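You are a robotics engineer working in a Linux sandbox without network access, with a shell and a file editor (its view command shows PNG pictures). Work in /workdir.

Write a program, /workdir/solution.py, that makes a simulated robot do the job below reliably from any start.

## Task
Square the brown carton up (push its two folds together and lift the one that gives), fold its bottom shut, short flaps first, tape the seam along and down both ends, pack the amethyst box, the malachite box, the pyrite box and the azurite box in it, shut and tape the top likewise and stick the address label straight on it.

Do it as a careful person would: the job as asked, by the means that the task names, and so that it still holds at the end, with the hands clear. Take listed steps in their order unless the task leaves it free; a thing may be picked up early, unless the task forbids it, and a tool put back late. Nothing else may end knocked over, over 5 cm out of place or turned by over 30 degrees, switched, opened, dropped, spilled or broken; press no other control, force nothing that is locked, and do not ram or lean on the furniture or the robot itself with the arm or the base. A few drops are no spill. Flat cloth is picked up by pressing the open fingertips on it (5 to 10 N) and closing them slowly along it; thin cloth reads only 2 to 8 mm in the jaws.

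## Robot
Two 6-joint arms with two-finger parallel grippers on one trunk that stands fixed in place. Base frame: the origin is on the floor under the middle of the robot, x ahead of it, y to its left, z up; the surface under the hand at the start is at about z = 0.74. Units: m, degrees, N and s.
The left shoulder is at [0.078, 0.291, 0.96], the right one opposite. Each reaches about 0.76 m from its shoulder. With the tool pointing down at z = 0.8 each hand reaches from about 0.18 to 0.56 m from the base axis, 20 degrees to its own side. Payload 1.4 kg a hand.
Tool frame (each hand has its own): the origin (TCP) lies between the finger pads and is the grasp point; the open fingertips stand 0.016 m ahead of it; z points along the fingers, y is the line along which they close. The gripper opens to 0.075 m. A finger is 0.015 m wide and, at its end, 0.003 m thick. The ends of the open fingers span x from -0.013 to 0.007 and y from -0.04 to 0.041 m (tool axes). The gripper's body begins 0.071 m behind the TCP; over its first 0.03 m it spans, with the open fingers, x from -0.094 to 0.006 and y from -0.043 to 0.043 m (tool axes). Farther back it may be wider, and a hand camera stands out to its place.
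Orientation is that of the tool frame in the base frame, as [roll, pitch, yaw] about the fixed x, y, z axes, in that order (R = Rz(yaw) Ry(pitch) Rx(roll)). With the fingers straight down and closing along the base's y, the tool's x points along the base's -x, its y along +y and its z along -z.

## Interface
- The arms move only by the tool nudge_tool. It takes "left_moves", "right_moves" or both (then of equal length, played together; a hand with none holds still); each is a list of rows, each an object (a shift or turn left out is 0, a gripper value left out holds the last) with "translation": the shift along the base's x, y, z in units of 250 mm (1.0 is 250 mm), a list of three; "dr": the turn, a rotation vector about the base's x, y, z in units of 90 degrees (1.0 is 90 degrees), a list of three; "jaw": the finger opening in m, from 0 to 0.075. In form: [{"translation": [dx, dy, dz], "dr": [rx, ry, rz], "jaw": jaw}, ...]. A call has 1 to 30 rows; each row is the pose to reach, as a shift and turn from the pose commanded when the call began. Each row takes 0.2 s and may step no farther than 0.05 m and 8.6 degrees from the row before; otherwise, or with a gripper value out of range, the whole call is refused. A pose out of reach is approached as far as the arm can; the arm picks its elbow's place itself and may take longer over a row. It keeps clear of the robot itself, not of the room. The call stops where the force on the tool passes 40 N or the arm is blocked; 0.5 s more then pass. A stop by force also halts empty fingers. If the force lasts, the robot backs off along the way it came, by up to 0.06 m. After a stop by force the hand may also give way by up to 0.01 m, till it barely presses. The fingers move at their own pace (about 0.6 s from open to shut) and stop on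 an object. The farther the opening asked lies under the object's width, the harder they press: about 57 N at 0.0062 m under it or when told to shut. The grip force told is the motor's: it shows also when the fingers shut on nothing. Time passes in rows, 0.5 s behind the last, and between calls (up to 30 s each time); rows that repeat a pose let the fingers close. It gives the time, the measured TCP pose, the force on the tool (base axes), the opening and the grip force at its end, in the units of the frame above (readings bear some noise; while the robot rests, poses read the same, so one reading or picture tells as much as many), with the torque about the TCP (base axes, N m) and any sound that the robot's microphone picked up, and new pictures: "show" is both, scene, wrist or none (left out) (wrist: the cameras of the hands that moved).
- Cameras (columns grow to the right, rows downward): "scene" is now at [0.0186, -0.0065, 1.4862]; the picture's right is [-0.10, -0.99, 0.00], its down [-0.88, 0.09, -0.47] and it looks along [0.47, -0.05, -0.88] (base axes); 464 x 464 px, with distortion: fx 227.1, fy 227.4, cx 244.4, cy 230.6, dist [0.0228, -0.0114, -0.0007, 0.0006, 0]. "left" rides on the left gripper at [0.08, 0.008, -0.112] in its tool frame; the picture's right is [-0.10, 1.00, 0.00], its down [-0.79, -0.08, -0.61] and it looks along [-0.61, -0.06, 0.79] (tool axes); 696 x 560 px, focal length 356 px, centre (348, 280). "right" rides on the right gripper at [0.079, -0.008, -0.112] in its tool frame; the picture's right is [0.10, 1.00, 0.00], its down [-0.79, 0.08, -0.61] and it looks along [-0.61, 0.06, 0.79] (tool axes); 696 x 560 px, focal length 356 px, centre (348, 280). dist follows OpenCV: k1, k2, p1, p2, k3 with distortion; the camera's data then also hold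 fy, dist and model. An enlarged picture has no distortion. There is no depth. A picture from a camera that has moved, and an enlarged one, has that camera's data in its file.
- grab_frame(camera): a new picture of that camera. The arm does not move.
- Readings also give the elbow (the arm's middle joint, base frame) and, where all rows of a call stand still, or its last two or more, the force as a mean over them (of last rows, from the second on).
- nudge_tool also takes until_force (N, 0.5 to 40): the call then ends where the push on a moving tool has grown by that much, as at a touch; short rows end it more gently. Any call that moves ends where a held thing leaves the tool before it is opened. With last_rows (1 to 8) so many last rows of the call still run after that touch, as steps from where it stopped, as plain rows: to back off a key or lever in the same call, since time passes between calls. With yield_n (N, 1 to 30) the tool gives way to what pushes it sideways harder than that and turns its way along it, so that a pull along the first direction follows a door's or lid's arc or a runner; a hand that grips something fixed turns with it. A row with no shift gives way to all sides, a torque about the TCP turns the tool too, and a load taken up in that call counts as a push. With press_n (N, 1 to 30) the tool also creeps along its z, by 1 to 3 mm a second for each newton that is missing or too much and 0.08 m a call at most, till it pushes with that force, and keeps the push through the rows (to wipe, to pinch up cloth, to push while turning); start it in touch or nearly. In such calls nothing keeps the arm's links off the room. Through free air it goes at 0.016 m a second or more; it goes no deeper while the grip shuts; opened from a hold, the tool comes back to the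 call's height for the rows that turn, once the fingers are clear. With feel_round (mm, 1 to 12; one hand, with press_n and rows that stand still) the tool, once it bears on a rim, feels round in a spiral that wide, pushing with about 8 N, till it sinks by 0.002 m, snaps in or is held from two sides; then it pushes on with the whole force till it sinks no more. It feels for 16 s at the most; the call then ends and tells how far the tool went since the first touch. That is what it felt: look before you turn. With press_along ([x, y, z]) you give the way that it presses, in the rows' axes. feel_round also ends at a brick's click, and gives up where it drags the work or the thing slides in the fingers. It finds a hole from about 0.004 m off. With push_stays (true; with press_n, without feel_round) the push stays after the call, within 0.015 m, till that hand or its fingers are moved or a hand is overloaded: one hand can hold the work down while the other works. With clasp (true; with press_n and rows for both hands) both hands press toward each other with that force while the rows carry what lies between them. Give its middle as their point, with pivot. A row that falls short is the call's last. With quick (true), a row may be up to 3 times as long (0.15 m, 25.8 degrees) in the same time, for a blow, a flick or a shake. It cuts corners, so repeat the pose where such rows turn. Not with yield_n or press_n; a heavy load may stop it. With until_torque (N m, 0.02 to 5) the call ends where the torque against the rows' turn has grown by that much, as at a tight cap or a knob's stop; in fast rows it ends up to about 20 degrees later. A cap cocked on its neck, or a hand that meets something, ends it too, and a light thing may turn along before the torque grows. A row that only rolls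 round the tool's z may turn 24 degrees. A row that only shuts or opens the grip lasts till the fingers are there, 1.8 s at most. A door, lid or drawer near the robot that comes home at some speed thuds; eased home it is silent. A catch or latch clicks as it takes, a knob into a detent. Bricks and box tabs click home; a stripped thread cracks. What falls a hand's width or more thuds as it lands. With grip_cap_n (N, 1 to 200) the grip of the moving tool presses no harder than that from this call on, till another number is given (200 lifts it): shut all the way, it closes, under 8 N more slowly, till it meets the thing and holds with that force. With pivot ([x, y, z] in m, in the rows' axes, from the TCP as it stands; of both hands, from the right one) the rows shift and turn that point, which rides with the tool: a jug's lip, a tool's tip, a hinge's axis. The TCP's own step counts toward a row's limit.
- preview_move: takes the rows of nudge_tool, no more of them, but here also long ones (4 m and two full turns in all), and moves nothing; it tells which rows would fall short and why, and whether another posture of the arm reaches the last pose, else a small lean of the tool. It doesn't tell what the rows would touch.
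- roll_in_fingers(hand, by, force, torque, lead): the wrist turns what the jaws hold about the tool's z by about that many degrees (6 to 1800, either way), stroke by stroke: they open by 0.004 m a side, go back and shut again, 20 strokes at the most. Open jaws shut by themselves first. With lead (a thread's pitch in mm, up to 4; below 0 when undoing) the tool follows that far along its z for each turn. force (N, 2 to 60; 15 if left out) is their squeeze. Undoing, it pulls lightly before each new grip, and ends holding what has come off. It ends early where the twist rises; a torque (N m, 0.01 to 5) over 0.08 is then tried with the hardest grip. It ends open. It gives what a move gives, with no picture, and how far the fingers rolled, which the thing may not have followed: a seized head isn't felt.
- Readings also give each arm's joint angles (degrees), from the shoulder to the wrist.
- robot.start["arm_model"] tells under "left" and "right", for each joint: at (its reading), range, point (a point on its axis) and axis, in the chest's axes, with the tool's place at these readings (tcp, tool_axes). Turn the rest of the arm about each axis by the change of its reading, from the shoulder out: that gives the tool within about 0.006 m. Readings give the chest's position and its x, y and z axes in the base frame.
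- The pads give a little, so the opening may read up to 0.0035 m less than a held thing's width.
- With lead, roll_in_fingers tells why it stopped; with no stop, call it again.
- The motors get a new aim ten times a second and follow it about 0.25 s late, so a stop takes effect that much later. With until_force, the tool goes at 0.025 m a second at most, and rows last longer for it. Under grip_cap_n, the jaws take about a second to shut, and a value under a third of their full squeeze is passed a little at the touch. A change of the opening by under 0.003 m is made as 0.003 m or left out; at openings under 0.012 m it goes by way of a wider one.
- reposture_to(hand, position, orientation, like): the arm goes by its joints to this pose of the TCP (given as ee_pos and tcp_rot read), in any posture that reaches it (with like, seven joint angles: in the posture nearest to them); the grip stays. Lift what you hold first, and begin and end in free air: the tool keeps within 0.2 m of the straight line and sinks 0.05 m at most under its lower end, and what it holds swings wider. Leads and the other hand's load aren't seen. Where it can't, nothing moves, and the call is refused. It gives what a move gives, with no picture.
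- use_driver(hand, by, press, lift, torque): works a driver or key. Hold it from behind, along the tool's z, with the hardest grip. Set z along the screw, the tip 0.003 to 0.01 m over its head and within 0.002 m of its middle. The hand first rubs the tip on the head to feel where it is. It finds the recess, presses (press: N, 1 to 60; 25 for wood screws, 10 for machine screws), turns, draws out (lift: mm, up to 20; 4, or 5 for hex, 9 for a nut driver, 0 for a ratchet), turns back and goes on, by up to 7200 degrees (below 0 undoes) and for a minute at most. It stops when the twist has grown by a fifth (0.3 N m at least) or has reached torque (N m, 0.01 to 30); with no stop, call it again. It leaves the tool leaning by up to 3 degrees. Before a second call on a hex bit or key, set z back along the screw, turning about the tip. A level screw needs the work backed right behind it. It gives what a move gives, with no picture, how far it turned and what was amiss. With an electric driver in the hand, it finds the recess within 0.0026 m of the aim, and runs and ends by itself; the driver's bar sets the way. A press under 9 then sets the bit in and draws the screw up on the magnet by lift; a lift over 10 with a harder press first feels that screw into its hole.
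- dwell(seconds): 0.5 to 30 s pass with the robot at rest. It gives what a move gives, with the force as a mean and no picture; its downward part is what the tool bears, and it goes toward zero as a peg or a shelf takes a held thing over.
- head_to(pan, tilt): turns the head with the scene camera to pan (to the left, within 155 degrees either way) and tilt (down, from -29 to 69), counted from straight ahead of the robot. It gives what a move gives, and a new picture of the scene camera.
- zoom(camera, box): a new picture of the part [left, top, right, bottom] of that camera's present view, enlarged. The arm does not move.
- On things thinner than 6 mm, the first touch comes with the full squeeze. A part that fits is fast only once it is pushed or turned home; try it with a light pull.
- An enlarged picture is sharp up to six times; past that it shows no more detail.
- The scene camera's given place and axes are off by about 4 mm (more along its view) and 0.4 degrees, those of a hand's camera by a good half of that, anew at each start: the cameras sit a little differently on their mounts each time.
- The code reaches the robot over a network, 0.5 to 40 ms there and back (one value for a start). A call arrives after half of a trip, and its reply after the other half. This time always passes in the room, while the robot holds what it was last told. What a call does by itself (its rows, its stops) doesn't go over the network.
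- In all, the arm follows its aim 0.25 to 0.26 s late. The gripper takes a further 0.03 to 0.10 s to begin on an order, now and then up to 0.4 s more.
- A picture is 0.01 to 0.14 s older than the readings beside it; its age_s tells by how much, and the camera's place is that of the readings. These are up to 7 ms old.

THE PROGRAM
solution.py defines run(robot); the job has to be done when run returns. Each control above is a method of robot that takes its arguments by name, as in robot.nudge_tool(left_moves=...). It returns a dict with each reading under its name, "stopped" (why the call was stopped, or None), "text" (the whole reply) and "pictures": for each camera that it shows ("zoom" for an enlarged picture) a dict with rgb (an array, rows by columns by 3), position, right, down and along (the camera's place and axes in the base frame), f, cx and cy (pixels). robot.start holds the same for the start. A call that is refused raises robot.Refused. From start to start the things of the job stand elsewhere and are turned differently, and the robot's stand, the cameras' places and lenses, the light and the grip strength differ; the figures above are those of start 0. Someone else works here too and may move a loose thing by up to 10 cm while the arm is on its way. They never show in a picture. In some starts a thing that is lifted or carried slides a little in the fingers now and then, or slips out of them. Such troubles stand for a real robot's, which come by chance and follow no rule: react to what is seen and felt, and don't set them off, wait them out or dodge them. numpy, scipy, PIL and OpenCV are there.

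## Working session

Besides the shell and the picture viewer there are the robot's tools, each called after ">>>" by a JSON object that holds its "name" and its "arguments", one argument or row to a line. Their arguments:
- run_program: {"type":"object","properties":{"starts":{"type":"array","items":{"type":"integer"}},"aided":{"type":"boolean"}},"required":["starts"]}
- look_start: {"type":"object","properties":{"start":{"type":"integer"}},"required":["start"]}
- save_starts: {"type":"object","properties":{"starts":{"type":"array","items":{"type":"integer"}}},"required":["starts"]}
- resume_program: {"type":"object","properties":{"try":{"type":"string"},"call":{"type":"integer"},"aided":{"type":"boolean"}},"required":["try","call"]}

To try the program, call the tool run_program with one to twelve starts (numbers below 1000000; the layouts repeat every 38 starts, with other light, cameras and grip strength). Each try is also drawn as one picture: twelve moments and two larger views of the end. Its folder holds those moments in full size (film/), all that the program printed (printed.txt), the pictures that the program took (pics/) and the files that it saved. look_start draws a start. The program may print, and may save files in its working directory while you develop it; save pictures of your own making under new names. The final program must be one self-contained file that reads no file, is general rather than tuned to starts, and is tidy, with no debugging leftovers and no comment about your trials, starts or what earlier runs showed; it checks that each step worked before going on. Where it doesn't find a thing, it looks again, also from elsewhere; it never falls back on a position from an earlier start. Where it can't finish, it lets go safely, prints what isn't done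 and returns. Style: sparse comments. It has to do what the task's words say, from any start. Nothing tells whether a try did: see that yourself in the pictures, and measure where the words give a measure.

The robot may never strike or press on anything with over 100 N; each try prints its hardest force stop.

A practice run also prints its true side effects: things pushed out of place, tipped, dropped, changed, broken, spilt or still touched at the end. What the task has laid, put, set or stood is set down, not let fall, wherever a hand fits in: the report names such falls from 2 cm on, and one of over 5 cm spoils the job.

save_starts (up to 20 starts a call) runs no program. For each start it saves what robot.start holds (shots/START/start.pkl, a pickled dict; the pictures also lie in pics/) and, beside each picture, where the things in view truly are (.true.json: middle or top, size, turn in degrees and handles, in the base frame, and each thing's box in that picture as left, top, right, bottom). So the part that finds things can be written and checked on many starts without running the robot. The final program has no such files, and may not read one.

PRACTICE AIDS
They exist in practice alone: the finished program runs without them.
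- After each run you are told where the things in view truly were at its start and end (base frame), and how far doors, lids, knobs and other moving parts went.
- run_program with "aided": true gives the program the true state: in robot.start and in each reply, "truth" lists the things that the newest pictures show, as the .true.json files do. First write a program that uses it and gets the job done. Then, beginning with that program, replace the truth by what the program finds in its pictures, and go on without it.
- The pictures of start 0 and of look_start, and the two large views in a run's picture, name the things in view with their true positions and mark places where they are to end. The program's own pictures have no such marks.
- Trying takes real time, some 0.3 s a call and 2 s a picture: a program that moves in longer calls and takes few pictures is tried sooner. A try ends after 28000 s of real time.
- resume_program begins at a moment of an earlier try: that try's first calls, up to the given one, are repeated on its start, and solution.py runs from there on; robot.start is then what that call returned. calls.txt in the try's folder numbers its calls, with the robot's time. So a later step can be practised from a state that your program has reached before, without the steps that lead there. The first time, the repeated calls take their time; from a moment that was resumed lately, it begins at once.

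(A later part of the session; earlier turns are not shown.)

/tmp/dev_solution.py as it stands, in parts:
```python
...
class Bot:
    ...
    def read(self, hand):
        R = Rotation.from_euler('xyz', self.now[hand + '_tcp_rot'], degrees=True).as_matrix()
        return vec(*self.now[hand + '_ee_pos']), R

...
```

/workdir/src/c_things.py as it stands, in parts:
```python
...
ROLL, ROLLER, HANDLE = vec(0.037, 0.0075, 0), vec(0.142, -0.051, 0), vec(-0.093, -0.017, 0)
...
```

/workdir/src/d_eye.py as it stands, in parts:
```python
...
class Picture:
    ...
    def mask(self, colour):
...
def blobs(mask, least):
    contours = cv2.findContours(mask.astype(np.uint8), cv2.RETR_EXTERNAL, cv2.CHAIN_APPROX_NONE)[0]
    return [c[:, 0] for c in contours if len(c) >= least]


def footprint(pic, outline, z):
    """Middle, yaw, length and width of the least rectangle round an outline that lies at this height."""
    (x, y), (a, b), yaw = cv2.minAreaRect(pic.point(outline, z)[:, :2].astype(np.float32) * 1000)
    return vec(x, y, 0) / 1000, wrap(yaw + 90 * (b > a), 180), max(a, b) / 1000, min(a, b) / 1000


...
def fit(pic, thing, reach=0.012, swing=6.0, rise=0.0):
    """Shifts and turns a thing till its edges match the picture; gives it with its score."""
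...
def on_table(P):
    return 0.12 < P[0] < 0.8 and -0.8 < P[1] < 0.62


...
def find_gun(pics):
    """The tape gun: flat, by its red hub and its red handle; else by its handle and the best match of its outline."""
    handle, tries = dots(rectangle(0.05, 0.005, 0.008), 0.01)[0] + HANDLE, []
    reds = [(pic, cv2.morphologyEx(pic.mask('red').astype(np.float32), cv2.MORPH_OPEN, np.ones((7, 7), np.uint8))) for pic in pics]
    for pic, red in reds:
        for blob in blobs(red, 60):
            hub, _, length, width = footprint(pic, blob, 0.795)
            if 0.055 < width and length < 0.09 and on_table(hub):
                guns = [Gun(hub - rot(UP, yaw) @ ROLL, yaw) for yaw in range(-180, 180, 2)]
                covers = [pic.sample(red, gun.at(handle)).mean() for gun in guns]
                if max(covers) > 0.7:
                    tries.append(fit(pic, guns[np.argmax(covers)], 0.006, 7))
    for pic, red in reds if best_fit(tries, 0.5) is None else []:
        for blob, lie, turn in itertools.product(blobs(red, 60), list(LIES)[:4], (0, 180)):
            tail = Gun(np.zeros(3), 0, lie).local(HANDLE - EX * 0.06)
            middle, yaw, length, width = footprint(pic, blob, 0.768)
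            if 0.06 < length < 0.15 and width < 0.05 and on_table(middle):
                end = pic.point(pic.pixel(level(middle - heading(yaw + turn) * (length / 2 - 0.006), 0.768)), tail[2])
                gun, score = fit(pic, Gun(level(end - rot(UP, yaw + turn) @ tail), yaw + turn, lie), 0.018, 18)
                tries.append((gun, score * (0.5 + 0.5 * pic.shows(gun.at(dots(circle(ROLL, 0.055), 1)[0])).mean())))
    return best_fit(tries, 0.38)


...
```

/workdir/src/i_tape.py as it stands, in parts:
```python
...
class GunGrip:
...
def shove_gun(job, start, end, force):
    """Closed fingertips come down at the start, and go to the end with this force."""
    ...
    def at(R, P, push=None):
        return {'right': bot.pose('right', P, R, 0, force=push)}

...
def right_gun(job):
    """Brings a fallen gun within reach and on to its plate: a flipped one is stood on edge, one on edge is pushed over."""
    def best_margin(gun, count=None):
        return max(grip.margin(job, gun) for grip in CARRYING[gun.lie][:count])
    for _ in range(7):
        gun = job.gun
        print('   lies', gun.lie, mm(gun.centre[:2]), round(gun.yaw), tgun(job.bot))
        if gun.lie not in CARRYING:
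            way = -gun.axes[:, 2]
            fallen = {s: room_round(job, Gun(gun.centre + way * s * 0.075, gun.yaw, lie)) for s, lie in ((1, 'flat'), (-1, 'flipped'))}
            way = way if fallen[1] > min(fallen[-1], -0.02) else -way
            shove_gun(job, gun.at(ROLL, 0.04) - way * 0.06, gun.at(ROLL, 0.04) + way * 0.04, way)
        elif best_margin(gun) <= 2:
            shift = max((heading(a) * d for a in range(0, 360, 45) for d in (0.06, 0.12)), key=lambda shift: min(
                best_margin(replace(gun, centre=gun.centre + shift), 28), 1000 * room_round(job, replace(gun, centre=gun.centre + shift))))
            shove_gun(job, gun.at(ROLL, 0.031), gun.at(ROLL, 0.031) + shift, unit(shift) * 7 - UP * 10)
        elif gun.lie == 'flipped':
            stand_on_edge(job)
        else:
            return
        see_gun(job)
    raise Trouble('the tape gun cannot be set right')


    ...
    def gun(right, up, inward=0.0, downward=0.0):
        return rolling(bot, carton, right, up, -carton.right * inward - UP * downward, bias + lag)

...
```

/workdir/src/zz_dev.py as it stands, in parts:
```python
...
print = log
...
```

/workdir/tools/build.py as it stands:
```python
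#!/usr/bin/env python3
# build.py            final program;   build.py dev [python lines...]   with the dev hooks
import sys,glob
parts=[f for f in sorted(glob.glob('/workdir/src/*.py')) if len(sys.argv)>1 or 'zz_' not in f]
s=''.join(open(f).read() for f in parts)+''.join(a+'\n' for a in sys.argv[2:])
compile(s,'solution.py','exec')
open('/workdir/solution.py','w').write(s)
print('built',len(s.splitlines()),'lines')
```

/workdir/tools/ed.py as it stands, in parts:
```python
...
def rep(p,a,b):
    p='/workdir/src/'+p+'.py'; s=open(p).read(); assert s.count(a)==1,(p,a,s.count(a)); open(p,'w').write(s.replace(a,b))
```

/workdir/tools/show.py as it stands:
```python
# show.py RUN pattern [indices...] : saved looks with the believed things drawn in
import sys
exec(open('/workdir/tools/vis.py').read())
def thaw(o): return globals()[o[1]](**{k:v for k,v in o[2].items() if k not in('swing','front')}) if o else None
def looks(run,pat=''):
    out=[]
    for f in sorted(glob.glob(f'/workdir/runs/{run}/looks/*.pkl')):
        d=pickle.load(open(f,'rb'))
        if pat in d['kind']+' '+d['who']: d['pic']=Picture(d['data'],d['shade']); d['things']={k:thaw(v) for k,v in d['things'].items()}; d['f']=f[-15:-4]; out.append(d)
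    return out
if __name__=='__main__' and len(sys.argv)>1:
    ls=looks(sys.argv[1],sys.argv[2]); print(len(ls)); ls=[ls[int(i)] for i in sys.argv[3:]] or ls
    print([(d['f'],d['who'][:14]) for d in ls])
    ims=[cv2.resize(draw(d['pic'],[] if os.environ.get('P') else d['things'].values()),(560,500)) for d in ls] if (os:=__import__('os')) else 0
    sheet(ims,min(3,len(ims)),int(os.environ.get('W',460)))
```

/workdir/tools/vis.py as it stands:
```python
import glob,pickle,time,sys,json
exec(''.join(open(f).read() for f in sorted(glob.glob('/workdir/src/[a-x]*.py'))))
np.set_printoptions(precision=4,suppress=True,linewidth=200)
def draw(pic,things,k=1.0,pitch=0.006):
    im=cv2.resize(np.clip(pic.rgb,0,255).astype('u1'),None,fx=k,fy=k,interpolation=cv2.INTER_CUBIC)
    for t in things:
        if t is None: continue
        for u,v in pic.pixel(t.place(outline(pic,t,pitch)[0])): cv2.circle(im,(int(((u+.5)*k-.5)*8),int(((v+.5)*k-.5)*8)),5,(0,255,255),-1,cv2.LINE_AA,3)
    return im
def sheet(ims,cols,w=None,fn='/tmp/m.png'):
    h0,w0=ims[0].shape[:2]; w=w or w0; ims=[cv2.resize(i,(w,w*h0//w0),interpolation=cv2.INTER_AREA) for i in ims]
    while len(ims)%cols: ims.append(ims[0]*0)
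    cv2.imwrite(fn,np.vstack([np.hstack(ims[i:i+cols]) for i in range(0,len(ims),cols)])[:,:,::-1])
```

```bash
cd /workdir && cat > /tmp/g4.py <<'EOF'
import sys; sys.argv=sys.argv[:1]
exec(open('/workdir/tools/show.py').read())
ims=[]
cases=[d for d in looks('101_start6','see_gun')]+[d for d in looks('096_start6') if d['f'].endswith('074')]+[d for d in looks('096_start17') if d['f'].endswith('117')]
for d in cases:
    pic=d['pic']
    t=next((t for t in d['now']['truth'] if 'gun' in t['name']),None)
    red=cv2.morphologyEx(pic.mask('red').astype(np.float32), cv2.MORPH_OPEN, np.ones((7, 7), np.uint8))
    print(d['f'],d['who'],t and (np.round(t['centre'],3),t['yaw'],t['tilt']))
    for blob in blobs(red,60):
        m,y,l,w=footprint(pic,blob,0.768); print('     ',np.round(m[:2],3),round(y),round(l,3),round(w,3))
EOF
python3 /tmp/g4.py; cat runs/101_start6/log.txt | tail -30
```

```text
00616.5_006 find<see_gun<right_gun<move_gun<tape_end (array([ 0.424, -0.348,  0.789]), -22.0, 90)
      [ 0.348 -0.337] -26 0.157 0.047
00617.4_007 find<see_gun<right_gun<move_gun<tape_end (array([ 0.424, -0.348,  0.789]), -22.0, 90)
      [ 0.349 -0.336] -26 0.157 0.046
00617.4_008 views<search<find<see_gun<right_gun<move_gun<tap (array([ 0.424, -0.348,  0.789]), -22.0, 90)
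00617.4_009 views<search<find<see_gun<right_gun<move_gun<tap (array([ 0.424, -0.348,  0.789]), -22.0, 90)
      [ 0.348 -0.337] -26 0.157 0.046
00617.4_010 views<search<find<see_gun<right_gun<move_gun<tap (array([ 0.424, -0.348,  0.789]), -22.0, 90)
      [ 0.348 -0.337] -26 0.157 0.046
00618.9_011 views<search<find<see_gun<right_gun<move_gun<tap (array([ 0.424, -0.348,  0.789]), -22.0, 90)
00618.9_012 views<search<find<see_gun<right_gun<move_gun<tap (array([ 0.424, -0.348,  0.789]), -22.0, 90)
00618.9_013 views<search<find<see_gun<right_gun<move_gun<tap (array([ 0.424, -0.348,  0.789]), -22.0, 90)
      [ 0.36 -0.34] -30 0.145 0.046
00618.9_014 views<search<find<see_gun<right_gun<move_gun<tap (array([ 0.424, -0.348,  0.789]), -22.0, 90)
      [ 0.352 -0.338] -27 0.158 0.046
00620.8_015 views<search<find<see_gun<right_gun<move_gun<tap (array([ 0.424, -0.348,  0.789]), -22.0, 90)
00620.8_016 views<search<find<see_gun<right_gun<move_gun<tap (array([ 0.424, -0.348,  0.789]), -22.0, 90)
00620.8_017 views<search<find<see_gun<right_gun<move_gun<tap (array([ 0.424, -0.348,  0.789]), -22.0, 90)
      [ 0.347 -0.328] -30 0.157 0.044
00620.8_018 views<search<find<see_gun<right_gun<move_gun<tap (array([ 0.424, -0.348,  0.789]), -22.0, 90)
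      [ 0.347 -0.328] -30 0.156 0.044
00636.4_019 find<see_gun<right_gun<move_gun<tape_end (array([ 0.403, -0.395,  0.789]), -45.0, 90)
      [ 0.344 -0.354] -44 0.159 0.044
00637.2_020 find<see_gun<right_gun<move_gun<tape_end (array([ 0.403, -0.395,  0.789]), -45.0, 90)
      [ 0.344 -0.353] -44 0.158 0.043
00637.2_021 views<search<find<see_gun<right_gun<move_gun<tap (array([ 0.403, -0.395,  0.789]), -45.0, 90)
00637.2_022 views<search<find<see_gun<right_gun<move_gun<tap (array([ 0.403, -0.395,  0.789]), -45.0, 90)
      [ 0.344 -0.354] -44 0.159 0.043
00637.2_023 views<search<find<see_gun<right_gun<move_gun<tap (array([ 0.403, -0.395,  0.789]), -45.0, 90)
      [ 0.344 -0.354] -44 0.159 0.044
00638.8_024 views<search<find<see_gun<right_gun<move_gun<tap (array([ 0.403, -0.395,  0.789]), -45.0, 90)
00638.8_025 views<search<find<see_gun<right_gun<move_gun<tap (array([ 0.403, -0.395,  0.789]), -45.0, 90)
00638.8_026 views<search<find<see_gun<right_gun<move_gun<tap (array([ 0.403, -0.395,  0.789]), -45.0, 90)
      [ 0.347 -0.355] -45 0.161 0.044
00638.8_027 views<search<find<see_gun<right_gun<move_gun<tap (array([ 0.403, -0.395,  0.789]), -45.0, 90)
      [ 0.349 -0.353] -47 0.161 0.044
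00640.6_028 views<search<find<see_gun<right_gun<move_gun<tap (array([ 0.403, -0.395,  0.789]), -45.0, 90)
00640.6_029 views<search<find<see_gun<right_gun<move_gun<tap (array([ 0.403, -0.395,  0.789]), -45.0, 90)
00640.6_030 views<search<find<see_gun<right_gun<move_gun<tap (array([ 0.403, -0.395,  0.789]), -45.0, 90)
      [ 0.339 -0.35 ] -44 0.155 0.043
00640.6_031 views<search<find<see_gun<right_gun<move_gun<tap (array([ 0.403, -0.395,  0.789]), -45.0, 90)
      [ 0.339 -0.349] -44 0.154 0.042
00649.1_032 views<search<find<see_gun<right_gun<move_gun<tap None
00658.9_033 views<search<find<see_gun<right_gun<move_gun<tap (array([ 0.403, -0.395,  0.789]), -45.0, 90)
      [ 0.358 -0.348] -76 0.122 0.058
      [ 0.445 -0.424] -46 0.077 0.044
00668.9_034 views<search<find<see_gun<right_gun<move_gun<tap (array([ 0.403, -0.395,  0.789]), -45.0, 90)
00576.8_074 views<search<look_round<recover (array([ 0.327, -0.436,  0.767]), 81.0, 175)
      [ 0.294 -0.55 ] 80 0.102 0.026
      [ 0.381 -0.433] 80 0.052 0.019
00952.7_117 views<search<look_round<recover (array([ 0.582, -0.427,  0.789]), 153.0, 90)
      [ 0.679 -0.467] -21 0.073 0.037
  581 see recognise<recover bo[369 -115] y-2 s0 sc0.44 err[2 -2] C[369 -104 859] y87 t90 W92 B101/?/?/91 T0/?/?/0
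  581 see recognise<recover bo[369 -116] y-2 s0 sc0.47 err[2 -3] C[369 -104 859] y87 t90 W92 B101/?/?/91 T0/?/?/0
  581 see recognise<recover bo[369 -115] y-1 s0 sc0.38 err[2 -2] C[369 -104 859] y87 t90 W92 B101/?/?/91 T0/?/?/0
== 8 tape_end t=587.6
   lies flipped [325 -448] 81 G[323 -437 767]y81t175
   edge 9.9 [420 -380] -25 [-70 -17 0] [-0.47  0.    0.88]
   gun 0.7 [-2 -13 -2] -3
   carry 13 33
   lies roller up [447 -371] -22 G[424 -348 789]y-22t90
  TROUBLE: not found: tape gun
  683 see recognise<recover bo[369 -115] y-2 s0 sc0.45 err[2 -2] C[369 -104 859] y87 t90 W92 B101/?/?/91 T0/?/?/0
  683 see recognise<recover bo[369 -116] y-3 s0 sc0.46 err[2 -3] C[369 -104 859] y87 t90 W92 B101/?/?/91 T0/?/?/0
  683 see recognise<recover bo[369 -115] y-1 s0 sc0.38 err[2 -2] C[369 -104 859] y87 t90 W92 B101/?/?/91 T0/?/?/0
  TROUBLE: not found: tape gun
  734 see recognise<recover bo[369 -116] y-2 s0 sc0.44 err[2 -3] C[369 -104 859] y87 t90 W92 B101/?/?/91 T0/?/?/0
  734 see recognise<recover bo[369 -116] y-2 s0 sc0.46 err[2 -3] C[369 -104 859] y87 t90 W92 B101/?/?/91 T0/?/?/0
  734 see recognise<recover bo[368 -113] y-2 s0 sc0.38 err[1 -1] C[369 -104 859] y87 t90 W92 B101/?/?/91 T0/?/?/0
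  TROUBLE: not found: tape gun
  785 see recognise<recover bo[369 -115] y-2 s0 sc0.45 err[2 -3] C[369 -104 859] y87 t90 W92 B101/?/?/91 T0/?/?/0
  785 see recognise<recover bo[369 -115] y-2 s0 sc0.47 err[2 -3] C[369 -104 859] y87 t90 W92 B101/?/?/91 T0/?/?/0
  785 see recognise<recover bo[368 -113] y-1 s0 sc0.37 err[1 -1] C[369 -104 859] y87 t90 W92 B101/?/?/91 T0/?/?/0
  TROUBLE: not found: tape gun
  834 see recognise<recover bo[369 -115] y-2 s0 sc0.44 err[2 -2] C[369 -104 859] y87 t90 W92 B101/?/?/91 T0/?/?/0
  834 see recognise<recover bo[369 -116] y-3 s0 sc0.46 err[2 -3] C[369 -104 859] y87 t90 W92 B101/?/?/91 T0/?/?/0
  834 see recognise<recover bo[369 -115] y-1 s0 sc0.37 err[2 -2] C[369 -104 859] y87 t90 W92 B101/?/?/91 T0/?/?/0
  TROUBLE: not found: tape gun
FAILED Trouble('gave up')
C[369 -104 859] y87 t90 W92 B101/?/?/91 T0/?/?/0
```

```bash
cd /workdir && python3 - <<'EOF'
exec(open('tools/ed.py').read())
rep('d_eye.py','if 0.06 < length < 0.15 and width < 0.05 and on_table(middle):','if 0.06 < length < 0.2 and width < 0.065 and on_table(middle):')
EOF
cat > /tmp/g4.py <<'EOF'
import sys; sys.argv=sys.argv[:1]
exec(open('/workdir/tools/show.py').read())
import time
ims=[]
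_bf=best_fit
def best_fit(tries,least):
    if least<0.4: print('       ',[(g.lie,round(g.yaw),np.round(g.centre[:2],3),round(float(s),2)) for g,s in sorted(tries,key=lambda t:-t[1])[:3]])
    return _bf(tries,least)
cases=[d for d in looks('101_start6','see_gun') if d['f'][-3:] in ('006','007','009','013','014','017','019','020','026','030','033')]+[d for d in looks('096_start6') if d['f'].endswith('074')]+[d for d in looks('096_start17') if d['f'].endswith('117')]
for d in cases:
    pic=d['pic']
    t=next((t for t in d['now']['truth'] if 'gun' in t['name']),None)
    print(d['f'],d['who'][:20],t and (np.round(t['centre'],3),t['yaw'],t['tilt']))
    t0=time.time(); g=find_gun([pic]); print('    ->',g and (g.lie,np.round(g.centre[:2]-t['centre'][:2],3),round(g.yaw-t['yaw'])),round(time.time()-t0,1))
EOF
cat tools/ed.py; python3 /tmp/g4.py
```

```text
def sub(p,a,b,new):
    p='/workdir/src/'+p+'.py'; s=open(p).read(); i=s.index(a); j=s.index(b,i+1) if b else len(s); open(p,'w').write(s[:i]+new+s[j:])
def rep(p,a,b):
    p='/workdir/src/'+p+'.py'; s=open(p).read(); assert s.count(a)==1,(p,a,s.count(a)); open(p,'w').write(s.replace(a,b))
00616.5_006 find<see_gun<right_g (array([ 0.424, -0.348,  0.789]), -22.0, 90)
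        []
    -> None 0.0
00617.4_007 find<see_gun<right_g (array([ 0.424, -0.348,  0.789]), -22.0, 90)
        []
    -> None 0.0
00617.4_009 views<search<find<se (array([ 0.424, -0.348,  0.789]), -22.0, 90)
        []
    -> None 0.0
00618.9_013 views<search<find<se (array([ 0.424, -0.348,  0.789]), -22.0, 90)
        [('roller up', -22, array([ 0.447, -0.371]), 0.58), ('roller down', -23, array([ 0.448, -0.373]), 0.47), ('roller down', 150, array([ 0.29, -0.3 ]), 0.4)]
    -> ('roller up', array([ 0.023, -0.023]), 0) 0.9
00618.9_014 views<search<find<se (array([ 0.424, -0.348,  0.789]), -22.0, 90)
        []
    -> None 0.0
00620.8_017 views<search<find<se (array([ 0.424, -0.348,  0.789]), -22.0, 90)
        []
    -> None 0.0
00636.4_019 find<see_gun<right_g (array([ 0.403, -0.395,  0.789]), -45.0, 90)
        []
    -> None 0.0
00637.2_020 find<see_gun<right_g (array([ 0.403, -0.395,  0.789]), -45.0, 90)
        []
    -> None 0.0
00638.8_026 views<search<find<se (array([ 0.403, -0.395,  0.789]), -45.0, 90)
        []
    -> None 0.0
00640.6_030 views<search<find<se (array([ 0.403, -0.395,  0.789]), -45.0, 90)
        []
    -> None 0.0
00658.9_033 views<search<find<se (array([ 0.403, -0.395,  0.789]), -45.0, 90)
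        [('flat', 120, array([ 0.369, -0.367]), 0.31), ('roller down', 134, array([ 0.375, -0.363]), 0.3), ('roller up', 122, array([ 0.364, -0.367]), 0.29)]
    -> None 0.9
00576.8_074 views<search<look_ro (array([ 0.327, -0.436,  0.767]), 81.0, 175)
        [('flipped', 82, array([ 0.328, -0.448]), 0.64), ('roller down', 85, array([ 0.307, -0.456]), 0.47), ('flat', 76, array([ 0.302, -0.434]), 0.38)]
    -> ('flipped', array([ 0.001, -0.012]), 1) 0.9
00952.7_117 views<search<look_ro (array([ 0.582, -0.427,  0.789]), 153.0, 90)
        [('roller up', 155, array([ 0.585, -0.421]), 0.53), ('roller down', 154, array([ 0.585, -0.421]), 0.37), ('flat', 156, array([ 0.547, -0.423]), 0.34)]
    -> ('roller up', array([0.003, 0.006]), 2) 0.9Traceback (most recent call last):
  File "<stdin>", line 2, in <module>
  File "<string>", line 4, in rep
FileNotFoundError: [Errno 2] No such file or directory: '/workdir/src/d_eye.py.py'
```

```bash
cd /workdir && python3 - <<'EOF'
exec(open('tools/ed.py').read())
rep('d_eye','if 0.06 < length < 0.15 and width < 0.05 and on_table(middle):','if 0.06 < length < 0.2 and width < 0.065 and on_table(middle):')
rep('d_eye','yaw + turn, lie), 0.018, 18)','yaw + turn, lie), 0.03, 18)')
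EOF
python3 /tmp/g4.py
```

```text
00616.5_006 find<see_gun<right_g (array([ 0.424, -0.348,  0.789]), -22.0, 90)
        [('roller up', -22, array([ 0.425, -0.36 ]), 0.68), ('roller down', -22, array([ 0.444, -0.371]), 0.48), ('flipped', -23, array([ 0.439, -0.384]), 0.4)]
    -> ('roller up', array([ 0.001, -0.012]), 0) 2.1
00617.4_007 find<see_gun<right_g (array([ 0.424, -0.348,  0.789]), -22.0, 90)
        [('roller up', -22, array([ 0.425, -0.36 ]), 0.71), ('roller down', -26, array([ 0.439, -0.369]), 0.53), ('flat', -26, array([ 0.434, -0.354]), 0.44)]
    -> ('roller up', array([ 0.001, -0.012]), 0) 2.3
00617.4_009 views<search<find<se (array([ 0.424, -0.348,  0.789]), -22.0, 90)
        [('roller up', -22, array([ 0.426, -0.36 ]), 0.69), ('roller down', -22, array([ 0.444, -0.371]), 0.51), ('flat', -26, array([ 0.435, -0.354]), 0.42)]
    -> ('roller up', array([ 0.002, -0.012]), 0) 2.2
00618.9_013 views<search<find<se (array([ 0.424, -0.348,  0.789]), -22.0, 90)
        [('roller up', -22, array([ 0.429, -0.361]), 0.67), ('roller down', -23, array([ 0.448, -0.373]), 0.47), ('roller down', 150, array([ 0.29, -0.3 ]), 0.4)]
    -> ('roller up', array([ 0.005, -0.013]), 0) 1.6
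00618.9_014 views<search<find<se (array([ 0.424, -0.348,  0.789]), -22.0, 90)
        [('roller up', -22, array([ 0.429, -0.361]), 0.69), ('roller down', -23, array([ 0.45 , -0.374]), 0.47), ('flat', -27, array([ 0.43 , -0.352]), 0.42)]
    -> ('roller up', array([ 0.005, -0.013]), 0) 2.3
00620.8_017 views<search<find<se (array([ 0.424, -0.348,  0.789]), -22.0, 90)
        [('roller up', -22, array([ 0.421, -0.357]), 0.7), ('roller down', -26, array([ 0.437, -0.368]), 0.55), ('flat', -25, array([ 0.427, -0.348]), 0.42)]
    -> ('roller up', array([-0.003, -0.009]), 0) 2.0
00636.4_019 find<see_gun<right_g (array([ 0.403, -0.395,  0.789]), -45.0, 90)
        [('roller up', -45, array([ 0.407, -0.409]), 0.73), ('roller down', -45, array([ 0.417, -0.42 ]), 0.73), ('roller down', 139, array([ 0.326, -0.34 ]), 0.39)]
    -> ('roller up', array([ 0.004, -0.014]), 0) 2.3
00637.2_020 find<see_gun<right_g (array([ 0.403, -0.395,  0.789]), -45.0, 90)
        [('roller up', -45, array([ 0.407, -0.409]), 0.74), ('roller down', -46, array([ 0.417, -0.419]), 0.73), ('flipped', -43, array([ 0.411, -0.428]), 0.39)]
    -> ('roller up', array([ 0.004, -0.014]), 0) 2.4
00638.8_026 views<search<find<se (array([ 0.403, -0.395,  0.789]), -45.0, 90)
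        [('roller up', -46, array([ 0.417, -0.417]), 0.74), ('roller down', -45, array([ 0.42 , -0.421]), 0.69), ('roller down', 139, array([ 0.305, -0.315]), 0.45)]
    -> ('roller up', array([ 0.014, -0.022]), -1) 1.7
00640.6_030 views<search<find<se (array([ 0.403, -0.395,  0.789]), -45.0, 90)
        [('roller up', -45, array([ 0.401, -0.405]), 0.76), ('roller down', -46, array([ 0.413, -0.416]), 0.76), ('flat', -45, array([ 0.422, -0.401]), 0.43)]
    -> ('roller up', array([-0.002, -0.01 ]), 0) 2.1
00658.9_033 views<search<find<se (array([ 0.403, -0.395,  0.789]), -45.0, 90)
        [('flat', -65, array([ 0.409, -0.41 ]), 0.46), ('flipped', -61, array([ 0.378, -0.427]), 0.38), ('roller down', -59, array([ 0.399, -0.424]), 0.38)]
    -> ('flat', array([ 0.006, -0.015]), -20) 2.9
00576.8_074 views<search<look_ro (array([ 0.327, -0.436,  0.767]), 81.0, 175)
        [('flipped', 82, array([ 0.328, -0.448]), 0.64), ('roller down', 85, array([ 0.307, -0.456]), 0.47), ('roller up', 88, array([ 0.293, -0.457]), 0.39)]
    -> ('flipped', array([ 0.001, -0.012]), 1) 1.7
00952.7_117 views<search<look_ro (array([ 0.582, -0.427,  0.789]), 153.0, 90)
        [('roller up', 155, array([ 0.585, -0.421]), 0.53), ('roller down', 154, array([ 0.585, -0.421]), 0.37), ('flat', 155, array([ 0.546, -0.421]), 0.34)]
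    -> ('roller up', array([0.003, 0.006]), 2) 1.8
```

```bash
cd /workdir && python3 - <<'EOF'
exec(open('tools/ed.py').read())
rep('i_tape','shove_gun(job, gun.at(ROLL, 0.04) - way * 0.06, gun.at(ROLL, 0.04) + way * 0.04, way)',
 'shove_gun(job, gun.at(ROLL, 0.012) - way * 0.055, gun.at(ROLL, 0.066) + way * 0.04, way)')
EOF
python3 tools/build.py dev "LAST=9; FORCE='096_start6/ck_08.pkl'"
```

```text
built 2535 lines
```

>>> {"name": "resume_program", "arguments": {
  "try": "096_start6",
  "call": 311,
  "aided": true
}}

```text
start 6: the program ran to its end; ended at 770 s after 129 calls; force stops 2, the hardest at 49 N; side effects: none; picture: runs/102_start6/film.png
truly, at the start (base frame, m): brown carton middle [0.313, -0.12, 0.742], turned -81.0 degrees; amethyst box middle [0.19, 0.047, 0.757], turned -79.0 degrees; brown carton inside top [0.272, -0.126, 0.813], turned -81.0 degrees; malachite box middle [0.204, 0.197, 0.757], turned 155.0 degrees; pyrite box middle [0.31, 0.086, 0.757], turned 56.0 degrees; azurite box middle [0.32, 0.24, 0.757], turned 73.0 degrees; address label middle [0.469, 0.095, 0.815], turned -102.0 degrees; brown carton left wall middle [0.308, -0.085, 0.748], turned to 2.0 degrees (shut 90.0, open 0.0); brown carton left bottom flap middle [0.229, -0.097, 0.748], turned to 0.0 degrees (shut 90.0, open 0.0); brown carton front bottom flap middle [0.23, -0.132, 0.742], turned to 0.0 degrees (shut 90.0, open 0.0); brown carton left top flap middle [0.387, -0.073, 0.748], turned to 0.0 degrees (shut 90.0, open 0.0); brown carton front top flap middle [0.396, -0.107, 0.742], turned to 0.0 degrees (shut 90.0, open 0.0); brown carton back wall middle [0.334, -0.258, 0.751], turned to 178.0 degrees (shut 90.0, open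 0.0); brown carton back bottom flap middle [0.251, -0.27, 0.751], turned to 0.0 degrees (shut 90.0, open 0.0); label feeder middle [0.494, 0.089, 0.777], turned -102.0 degrees; brown carton back top flap middle [0.417, -0.246, 0.751], turned to 0.0 degrees (shut 90.0, open 0.0)
truly, at the end (base frame, m): brown carton middle [0.423, -0.068, 0.859], turned 80.0 degrees; amethyst box middle [0.419, 0.229, 0.757], turned -3.0 degrees; brown carton inside top [0.352, -0.056, 0.901], turned 80.0 degrees; malachite box middle [0.204, 0.197, 0.757], turned 155.0 degrees; pyrite box middle [0.31, 0.094, 0.757], turned 58.0 degrees; azurite box middle [0.32, 0.24, 0.757], turned 73.0 degrees; address label middle [0.469, 0.095, 0.815], turned -102.0 degrees; red tape gun middle [0.282, -0.319, 0.767], turned 54.0 degrees; brown carton left wall middle [0.334, -0.164, 0.859], turned to 92.5 degrees (shut 90.0, open 0.0); brown carton left bottom flap middle [0.338, -0.129, 0.896], turned to 101.1 degrees (shut 90.0, open 0.0)
truly, parts that move: brown carton left wall turns from 90 (shut) to 0 (open) degrees: 2 at the start, 2 to 92.5 on the way, 92.5 at the end; brown carton left bottom flap turns from 90 (shut) to 0 (open) degrees: 0 at the start, 0 to 101.3 on the way, 101.1 at the end; brown carton front bottom flap turns from 90 (shut) to 0 (open) degrees: 0 at the start, 0 to 90.6 on the way, 90.6 at the end; brown carton left top flap turns from 90 (shut) to 0 (open) degrees: 0 at the start, 0 to 2.8 on the way, 2 at the end; brown carton front top flap turns from 90 (shut) to 0 (open) degrees: 0 at the start, 0 to 0 on the way, 0 at the end; brown carton back wall turns from 90 (shut) to 0 (open) degrees: 178 at the start, 87.5 to 178 on the way, 87.5 at the end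; brown carton back bottom flap turns from 90 (shut) to 0 (open) degrees: 0 at the start, 0 to 90.6 on the way, 90.5 at the end; brown carton back top flap turns from 90 (shut) to 0 (open) degrees: 0 at the start, 0 to 0.1 on the way, 0.1 at the end
```

```bash
cd /workdir && cut -c1-200 runs/102_start6/log.txt | tail -50; grep -n gun runs/102_start6/moves.txt | cut -c1-130 | sed -n 14,70p
```

```text
  581 see recognise<recover bo[369 -116] y-2 s0 sc0.45 err[2 -3] C[369 -104 859] y87 t90 W92 B101/?/?/91 T0/?/?/0
  581 see recognise<recover bo[369 -116] y-2 s0 sc0.46 err[2 -3] C[369 -104 859] y87 t90 W92 B101/?/?/91 T0/?/?/0
  581 see recognise<recover bo[368 -113] y-2 s0 sc0.38 err[1 -0] C[369 -104 859] y87 t90 W92 B101/?/?/91 T0/?/?/0
== 8 tape_end t=587.5
   lies flipped [324 -449] 82 G[324 -437 767]y81t176
   edge 9.9 [420 -380] -25 [-70 -17 0] [-0.47  0.    0.88]
   gun 0.7 [1 -15 -5] -2
   carry 13 34
   lies flipped [285 -341] 63 G[284 -330 767]y62t176
   edge 12.7 [420 -380] -25 [-70 -17 0] [-0.07  0.    1.  ]
   gun 0.5 [8 -7 -6] -2
  TROUBLE: the tape gun is not in the fingers
  642 see recognise<recover bo[353 -81] y-8 s0 sc0.28 err[0 -10] C[354 -62 859] y82 t90 W92 B101/?/?/? T2/?/?/?
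  642 see recognise<recover bo[354 -72] y-6 s0 sc0.46 err[2 -1] C[354 -62 859] y82 t90 W92 B101/?/?/? T2/?/?/?
  642 see recognise<recover bo[354 -72] y-6 s0 sc0.35 err[2 -1] C[354 -62 859] y82 t90 W92 B101/?/?/? T2/?/?/?
   lies flipped [281 -337] 59 G[281 -325 767]y58t176
   edge 8.3 [420 -440] -75 [-90 -17 0] [-0.28  0.    0.96]
   gun 0.52 [8 -3 -9] -1
  TROUBLE: a move ended early: stopped in row 3 (right hand): the force on the tool passed its limit at 49 N (the readings are from after the stop); the commanded pose is now the measured one
  672 see recognise<recover bo[353 -72] y-8 s0 sc0.44 err[1 -2] C[354 -61 859] y82 t90 W92 B101/?/?/? T2/?/?/?
  672 see recognise<recover bo[353 -72] y-8 s0 sc0.45 err[1 -2] C[354 -61 859] y82 t90 W92 B101/?/?/? T2/?/?/?
  672 see recognise<recover bo[352 -72] y-8 s0 sc0.36 err[-0 -2] C[354 -61 859] y82 t90 W92 B101/?/?/? T2/?/?/?
   lies flipped [279 -336] 59 G[279 -323 767]y59t176
   edge 8.3 [420 -440] -75 [-90 -17 0] [-0.28  0.    0.96]
   gun 0.48 [9 -0 -12] -1
  TROUBLE: the tape gun is not in the fingers
  707 see recognise<recover bo[352 -71] y-8 s0 sc0.44 err  y81 t90 W92 B101/?/?/? T2/?/?/?
  707 see recognise<recover bo[353 -71] y-9 s0 sc0.46 err  y81 t90 W92 B101/?/?/? T2/?/?/?
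  707 see recognise<recover bo[351 -72] y-9 s0 sc0.35 err  y81 t90 W92 B101/?/?/? T2/?/?/?
   lies flipped [282 -333] 57 G[282 -321 767]y57t176
   edge 8.3 [420 -380] -150 [-90 -17 0] [-0.28  0.    0.96]
   gun 0.5 [9 0 -17] -1
  TROUBLE: a move ended early: stopped in row 3 (right hand): the force on the tool passed its limit at 43 N (the readings are from after the stop); the commanded pose is now the measured one
  738 see recognise<recover bo[350 -70] y-9 s0 sc0.44 err  y80 t90 W92 B101/?/?/? T2/?/?/?
  738 see recognise<recover bo[352 -71] y-9 s0 sc0.46 err  y80 t90 W92 B101/?/?/? T2/?/?/?
  738 see recognise<recover bo[350 -71] y-9 s0 sc0.34 err  y80 t90 W92 B101/?/?/? T2/?/?/?
   lies flipped [280 -331] 57 G[280 -320 767]y57t176
   edge 8.3 [420 -440] -75 [-90 -17 0] [-0.28  0.    0.96]
   gun 0.51 [10 -1 -17] -1
   !! reach take_gun<stand_on_edge<right_gun<move_gun<tape_e right 1 [ -6.  20. 150.  16. 100. -61.]
   !! reach grip<take_gun<stand_on_edge<right_gun<move_gun<t right 1 [ -6.  22. 150.  14. 100. -61.]
   !! reach grip<take_gun<stand_on_edge<right_gun<move_gun<t right 1 [ -6.  22. 150.  14. 100. -61.]
  TROUBLE: the tape gun is not in the fingers
FAILED Trouble('gave up')
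 y80 t90 W92 B101/?/?/? T2/?/?/?
23:626 take_gun<stand_on_edge<right_g r[242 -398 743] e[-3 -0 1] w60  G[283 -328 767]y61t176 C[357 -64 859] y84 t90 W92 B101/102/9
24:628 grip<take_gun<stand_on_edge<ri r[238 -400 746] e[-6 -2 5] w52  G[281 -324 767]y59t174 C[356 -62 859] y82 t90 W92 B101/102/9
25:629 grip<take_gun<stand_on_edge<ri r[241 -398 744] e[-4 -1 2] w60  G[282 -325 767]y59t176 C[354 -62 859] y82 t90 W92 B101/102/9
36:656 travel<travel<take_gun<stand_o r[217 -409 808] e[-1 -1 2] w60  G[281 -325 767]y58t176 C[354 -62 859] y82 t90 W92 B101/102/9
37:656 settle<take_gun<stand_on_edge< r[220 -408 805] e[2 1 -1] w60  G[281 -325 767]y58t176 C[354 -62 859] y82 t90 W92 B101/102/91
38:658 take_gun<stand_on_edge<right_g r[228 -412 762] e[2 -3 1] w60  G[282 -325 768]y58t174 C[354 -62 859] y82 t90 W92 B101/102/91
39:659 settle<take_gun<stand_on_edge< r[227 -410 763] e[1 -1 2] w60  G[282 -325 768]y58t175 C[354 -62 859] y82 t90 W92 B101/102/91
40:660 take_gun<stand_on_edge<right_g r[228 -412 752] e[0 0 0] w60  G[279 -323 767]y59t176 C[354 -61 859] y82 t90 W92 B101/102/91/
51:686 travel<travel<take_gun<stand_o r[219 -408 808] e[3 -1 3] w60  G[279 -323 767]y59t176 C[354 -61 859] y82 t90 W92 B101/102/91
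52:686 settle<take_gun<stand_on_edge< r[215 -407 805] e[-1 1 -0] w60  G[279 -323 767]y59t176 C[354 -61 859] y82 t90 W92 B101/102/9
53:688 take_gun<stand_on_edge<right_g r[229 -408 764] e[4 -2 5] w60  G[281 -324 768]y59t174 C[354 -60 859] y82 t90 W92 B101/102/91
54:689 settle<take_gun<stand_on_edge< r[229 -410 762] e[4 -5 4] w60  G[281 -324 768]y59t174 C[354 -60 859] y82 t90 W92 B101/102/91
55:690 take_gun<stand_on_edge<right_g r[231 -407 742] e[5 -3 8] w60  G[280 -322 768]y59t174 C[353 -60 859] y81 t90 W92 B101/102/91
56:692 grip<take_gun<stand_on_edge<ri r[235 -406 742] e[8 -3 9] w55  G[283 -322 768]y57t174 C[353 -60 859] y81 t90 W92 B101/102/91
57:695 grip<take_gun<stand_on_edge<ri r[237 -408 745] e[11 -4 11] w60  G[283 -322 768]y57t175 C[353 -60 859] y81 t90 W92 B101/102/
58:695 grip<take_gun<stand_on_edge<ri r[237 -408 745] e[11 -4 11] w60  G[283 -322 768]y57t175 C[353 -60 859] y81 t90 W92 B101/102/
69:721 travel<travel<take_gun<stand_o r[217 -404 809] e[-1 -1 4] w60  G[282 -321 767]y57t176 C[353 -60 859] y81 t90 W92 B101/102/9
70:721 settle<take_gun<stand_on_edge< r[218 -402 806] e[1 1 0] w60  G[282 -321 767]y57t176 C[353 -60 859] y81 t90 W92 B101/102/91/
71:723 take_gun<stand_on_edge<right_g r[233 -407 762] e[6 -7 8] w60  G[284 -323 768]y57t174 C[353 -60 859] y81 t90 W92 B101/102/91
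72:724 settle<take_gun<stand_on_edge< r[228 -398 749] e[1 1 -5] w60  G[281 -320 768]y57t176 C[352 -59 859] y81 t90 W92 B101/102/91
73:726 take_gun<stand_on_edge<right_g r[230 -402 749] e[0 0 0] w60  G[281 -321 768]y57t175 C[352 -59 859] y81 t90 W92 B101/102/91/
84:751 travel<travel<take_gun<stand_o r[216 -401 807] e[2 0 1] w60  G[280 -320 767]y57t176 C[352 -59 859] y80 t90 W92 B101/102/91/
85:753 take_gun<stand_on_edge<right_g r[228 -401 754] e[3 -3 -0] w60  G[280 -320 767]y57t176 C[352 -59 859] y80 t90 W92 B101/102/9
86:754 settle<take_gun<stand_on_edge< r[226 -398 753] e[1 -0 -1] w60  G[280 -320 767]y57t176 C[352 -59 859] y80 t90 W92 B101/102/9
87:755 take_gun<stand_on_edge<right_g r[230 -401 743] e[4 -4 14] w59  G[282 -321 768]y57t174 C[352 -59 859] y80 t90 W92 B101/102/9
88:757 grip<take_gun<stand_on_edge<ri r[231 -400 743] e[4 -3 14] w55  G[283 -319 768]y53t174 C[352 -59 859] y80 t90 W92 B101/102/9
89:759 grip<take_gun<stand_on_edge<ri r[232 -402 748] e[6 -5 19] w60  G[283 -319 768]y54t176 C[352 -59 859] y80 t90 W92 B101/102/9
```

```bash
cd /workdir && cut -c1-150 runs/102_start6/moves.txt | sed -n 4,30p; sed -n 1,60p runs/102_start6/calls.txt | cut -c1-150 | tail -30
```

```text
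576 draw_back<try_to<let_go_safely r[145 -497 933] e[-0 1 -1] w0    W? B101/?/?/91 T0/?/?/0 
578 draw_back<try_to<let_go_safely r[141 -494 983] e[-1 -2 -2] w0    W? B101/?/?/91 T0/?/?/? 
579 draw_back<try_to<let_go_safely r[142 -494 1024] e[-1 -2 0] w0    W? B101/?/?/91 T0/?/?/? 
580 travel<travel<park<try_to<let_ l[142 485 931] e[2 1 0] w0 r[146 -498 933] e[-1 0 3] w0    W? B101/?/?/91 T0/?/?/0 
581 settle<try_to<let_go_safely<re r[147 -499 932] e[0 -1 1] w0    W? B101/?/?/91 T0/?/?/0 
588 travel<travel<park<look_round< l[142 485 931] e[1 0 0] w0 r[147 -499 932] e[0 -0 1] w0   C[369 -104 859] y87 t90 W92 B101/?/?/91 T0/?/?/0 
595 travel<travel<take_gun<stand_o r[295 -526 811] e[-0 2 1] w60  G[321 -437 767]y81t175 C[369 -104 859] y87 t90 W92 B101/?/91/91 T0/?/?/0 
596 take_gun<stand_on_edge<right_g r[295 -537 772] e[1 1 1] w60  G[320 -437 767]y81t175 C[369 -104 859] y87 t90 W92 B101/?/91/91 T0/?/?/0 
598 take_gun<stand_on_edge<right_g r[294 -538 749] e[1 -1 3] w59  G[321 -438 767]y80t176 C[369 -104 859] y87 t90 W92 B101/?/91/91 T0/?/?/0 
600 grip<take_gun<stand_on_edge<ri r[296 -539 749] e[2 -2 4] w22  G[325 -439 768]y81t176 C[369 -104 859] y87 t90 W92 B101/?/91/91 T0/?/?/0 
601 take_gun<stand_on_edge<right_g r[292 -537 773] e[-9 1 -8] w22  G[321 -437 791]y81t176 C[369 -104 859] y87 t90 W92 B101/?/91/91 T0/?/?/0 
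605 carry_gun<put_gun<stand_on_edg r[355 -337 810] e[-7 -2 -11] w22  G[428 -364 827]y-18t103 C[369 -104 859] y87 t90 W92 B101/102/91/91 T0/?/?/0 
607 put_gun<stand_on_edge<right_gu r[352 -334 779] e[-3 -0 -1] w22  G[426 -362 796]y-18t104 C[369 -104 859] y87 t90 W92 B101/102/91/91 T0/?/?/0 
609 grip<put_gun<stand_on_edge<rig r[352 -334 779] e[-3 -1 -0] w40  G[419 -375 791]y-28t90 C[369 -104 859] y87 t90 W92 B101/102/91/91 T0/?/?/0 
610 put_gun<stand_on_edge<right_gu r[327 -386 787] e[2 -2 -4] w40  G[402 -393 794]y-4t90 C[369 -104 859] y87 t90 W92 B101/102/91/91 T0/?/?/0 
615 travel<travel<park<see_gun<rig r[148 -499 929] e[1 -0 -2] w40  G[284 -330 767]y62t176 C[358 -64 859] y84 t90 W92 B101/?/?/91 T2/?/?/? 
622 travel<travel<take_gun<stand_o r[237 -398 807] e[-0 -1 -1] w60  G[284 -330 767]y62t176 C[358 -64 859] y84 t90 W92 B101/102/91/91 T2/?/?/0 
624 take_gun<stand_on_edge<right_g r[247 -403 767] e[3 -4 -0] w60  G[284 -329 767]y62t176 C[358 -64 859] y84 t90 W92 B101/102/91/91 T2/?/?/0 
624 settle<take_gun<stand_on_edge< r[245 -402 766] e[1 -3 -1] w60  G[284 -329 767]y62t176 C[358 -64 859] y84 t90 W92 B101/102/91/91 T2/?/?/0 
626 take_gun<stand_on_edge<right_g r[242 -398 743] e[-3 -0 1] w60  G[283 -328 767]y61t176 C[357 -64 859] y84 t90 W92 B101/102/91/91 T2/?/?/0 
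628 grip<take_gun<stand_on_edge<ri r[238 -400 746] e[-6 -2 5] w52  G[281 -324 767]y59t174 C[356 -62 859] y82 t90 W92 B101/102/91/91 T2/?/?/0 
629 grip<take_gun<stand_on_edge<ri r[241 -398 744] e[-4 -1 2] w60  G[282 -325 767]y59t176 C[354 -62 859] y82 t90 W92 B101/102/91/91 T2/?/?/0 
630 draw_back<try_to<let_go_safely l[142 484 932] e[0 0 -3] w0   C[354 -62 859] y82 t90 W92 B101/102/91/91 T2/?/?/0 
631 draw_back<try_to<let_go_safely l[138 478 981] e[-0 0 -3] w0   C[354 -62 859] y82 t90 W92 B101/102/91/91 T2/?/?/0 
633 draw_back<try_to<let_go_safely l[139 478 1023] e[0 -1 -2] w0   C[354 -62 859] y82 t90 W92 B101/102/91/91 T2/?/?/0 
634 draw_back<try_to<let_go_safely r[236 -396 745] e[-5 1 -4] w60   C[354 -62 859] y82 t90 W92 B101/102/91/91 T2/?/?/0 
635 grip<draw_back<try_to<let_go_s r[237 -396 745] e[-4 2 -3] w72   C[354 -62 859] y82 t90 W92 B101/102/91/91 T2/?/?/0 
31 51.4 s zoom
32 51.5 s zoom
33 51.5 s zoom
34 53.3 s head_to
35 53.3 s zoom
36 53.4 s zoom
37 53.4 s zoom
38 53.5 s zoom
39 55.1 s head_to
40 55.2 s zoom
41 55.2 s zoom
42 55.3 s zoom
43 55.3 s zoom
44 56.7 s head_to
45 56.8 s zoom
46 57.8 s nudge_tool
47 57.8 s zoom
48 59.9 s nudge_tool
49 63.6 s nudge_tool
50 63.6 s grab_frame
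51 69.3 s nudge_tool
52 69.3 s zoom
53 69.4 s zoom
54 69.4 s zoom
55 69.9 s zoom
56 70.9 s nudge_tool
57 74.8 s nudge_tool
58 75.5 s nudge_tool
59 75.5 s grab_frame
60 78.5 s nudge_tool
```

View /workdir/runs/102_start6/film.png

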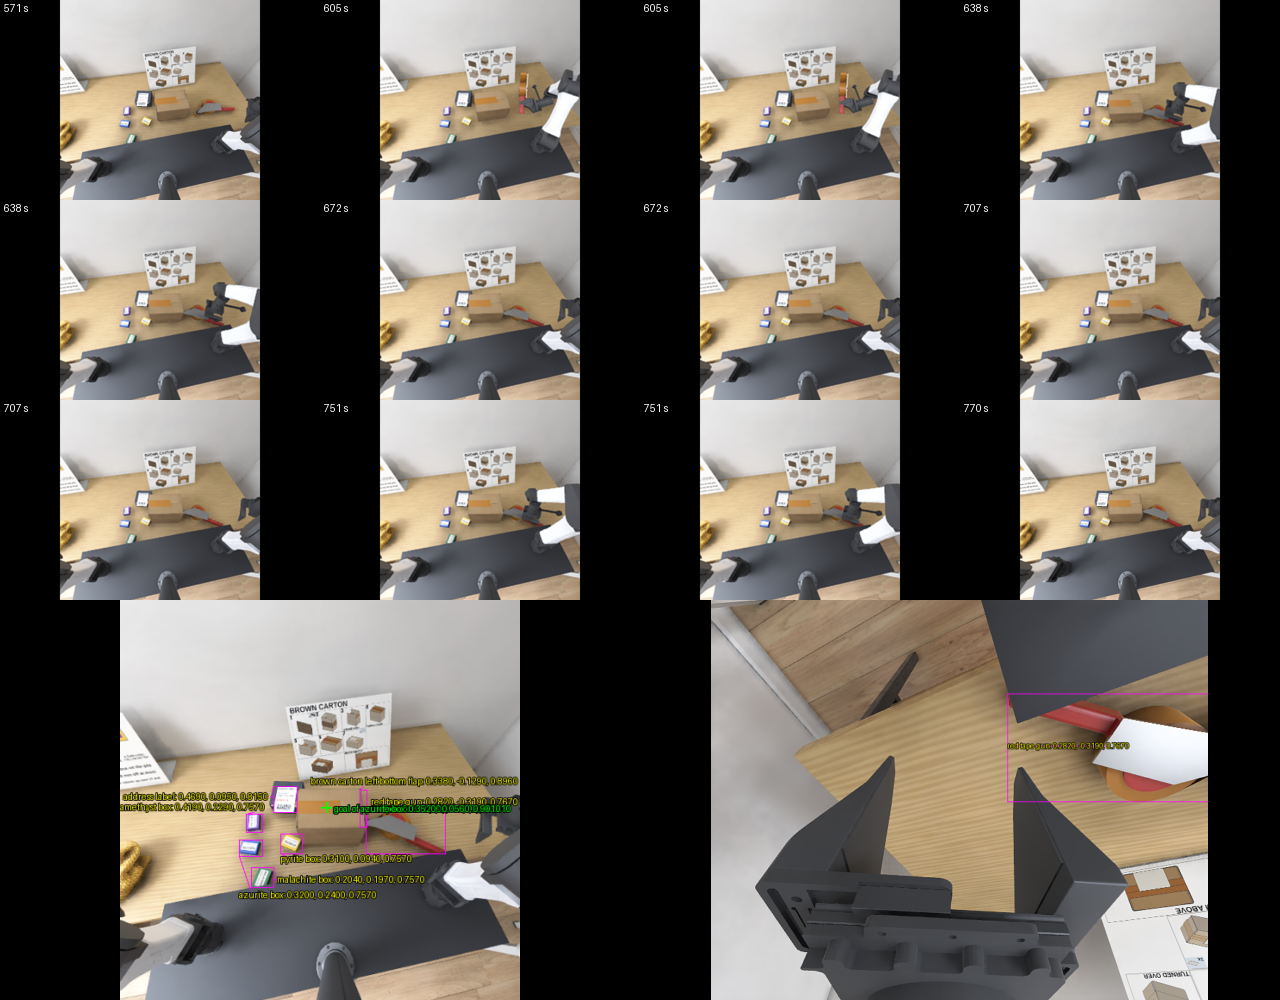

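```bash
cd /workdir && cat > /tmp/g5.py <<'EOF'
import sys; sys.argv=sys.argv[:1]
exec(open('/workdir/tools/show.py').read())
ims=[]
for d in looks('102_start6','right take_gun')[:5:2]:
    pic=d['pic']; g=d['things']['gun']; s,sc=fit(pic,g,0.022,10,0.012); s0,sc0=fit(pic,g,0.022,10,0.0)
    print(d['f'],np.round(s.centre-g.centre,3),round(sc,2),np.round(s0.centre-g.centre,3),round(sc0,2))
    ims.append(draw(pic,[s],1,0.004))
sheet(ims,3,560)
EOF
python3 /tmp/g5.py
```

```text
00595.0_005 [ 0.001 -0.015 -0.005] 0.7 [ 0.   -0.01  0.  ] 0.68
00656.5_013 [ 0.008 -0.003 -0.009] 0.52 [ 0.005 -0.01   0.   ] 0.48
00721.4_025 [ 0.009  0.    -0.017] 0.5 [ 0.004 -0.009  0.   ] 0.46
```

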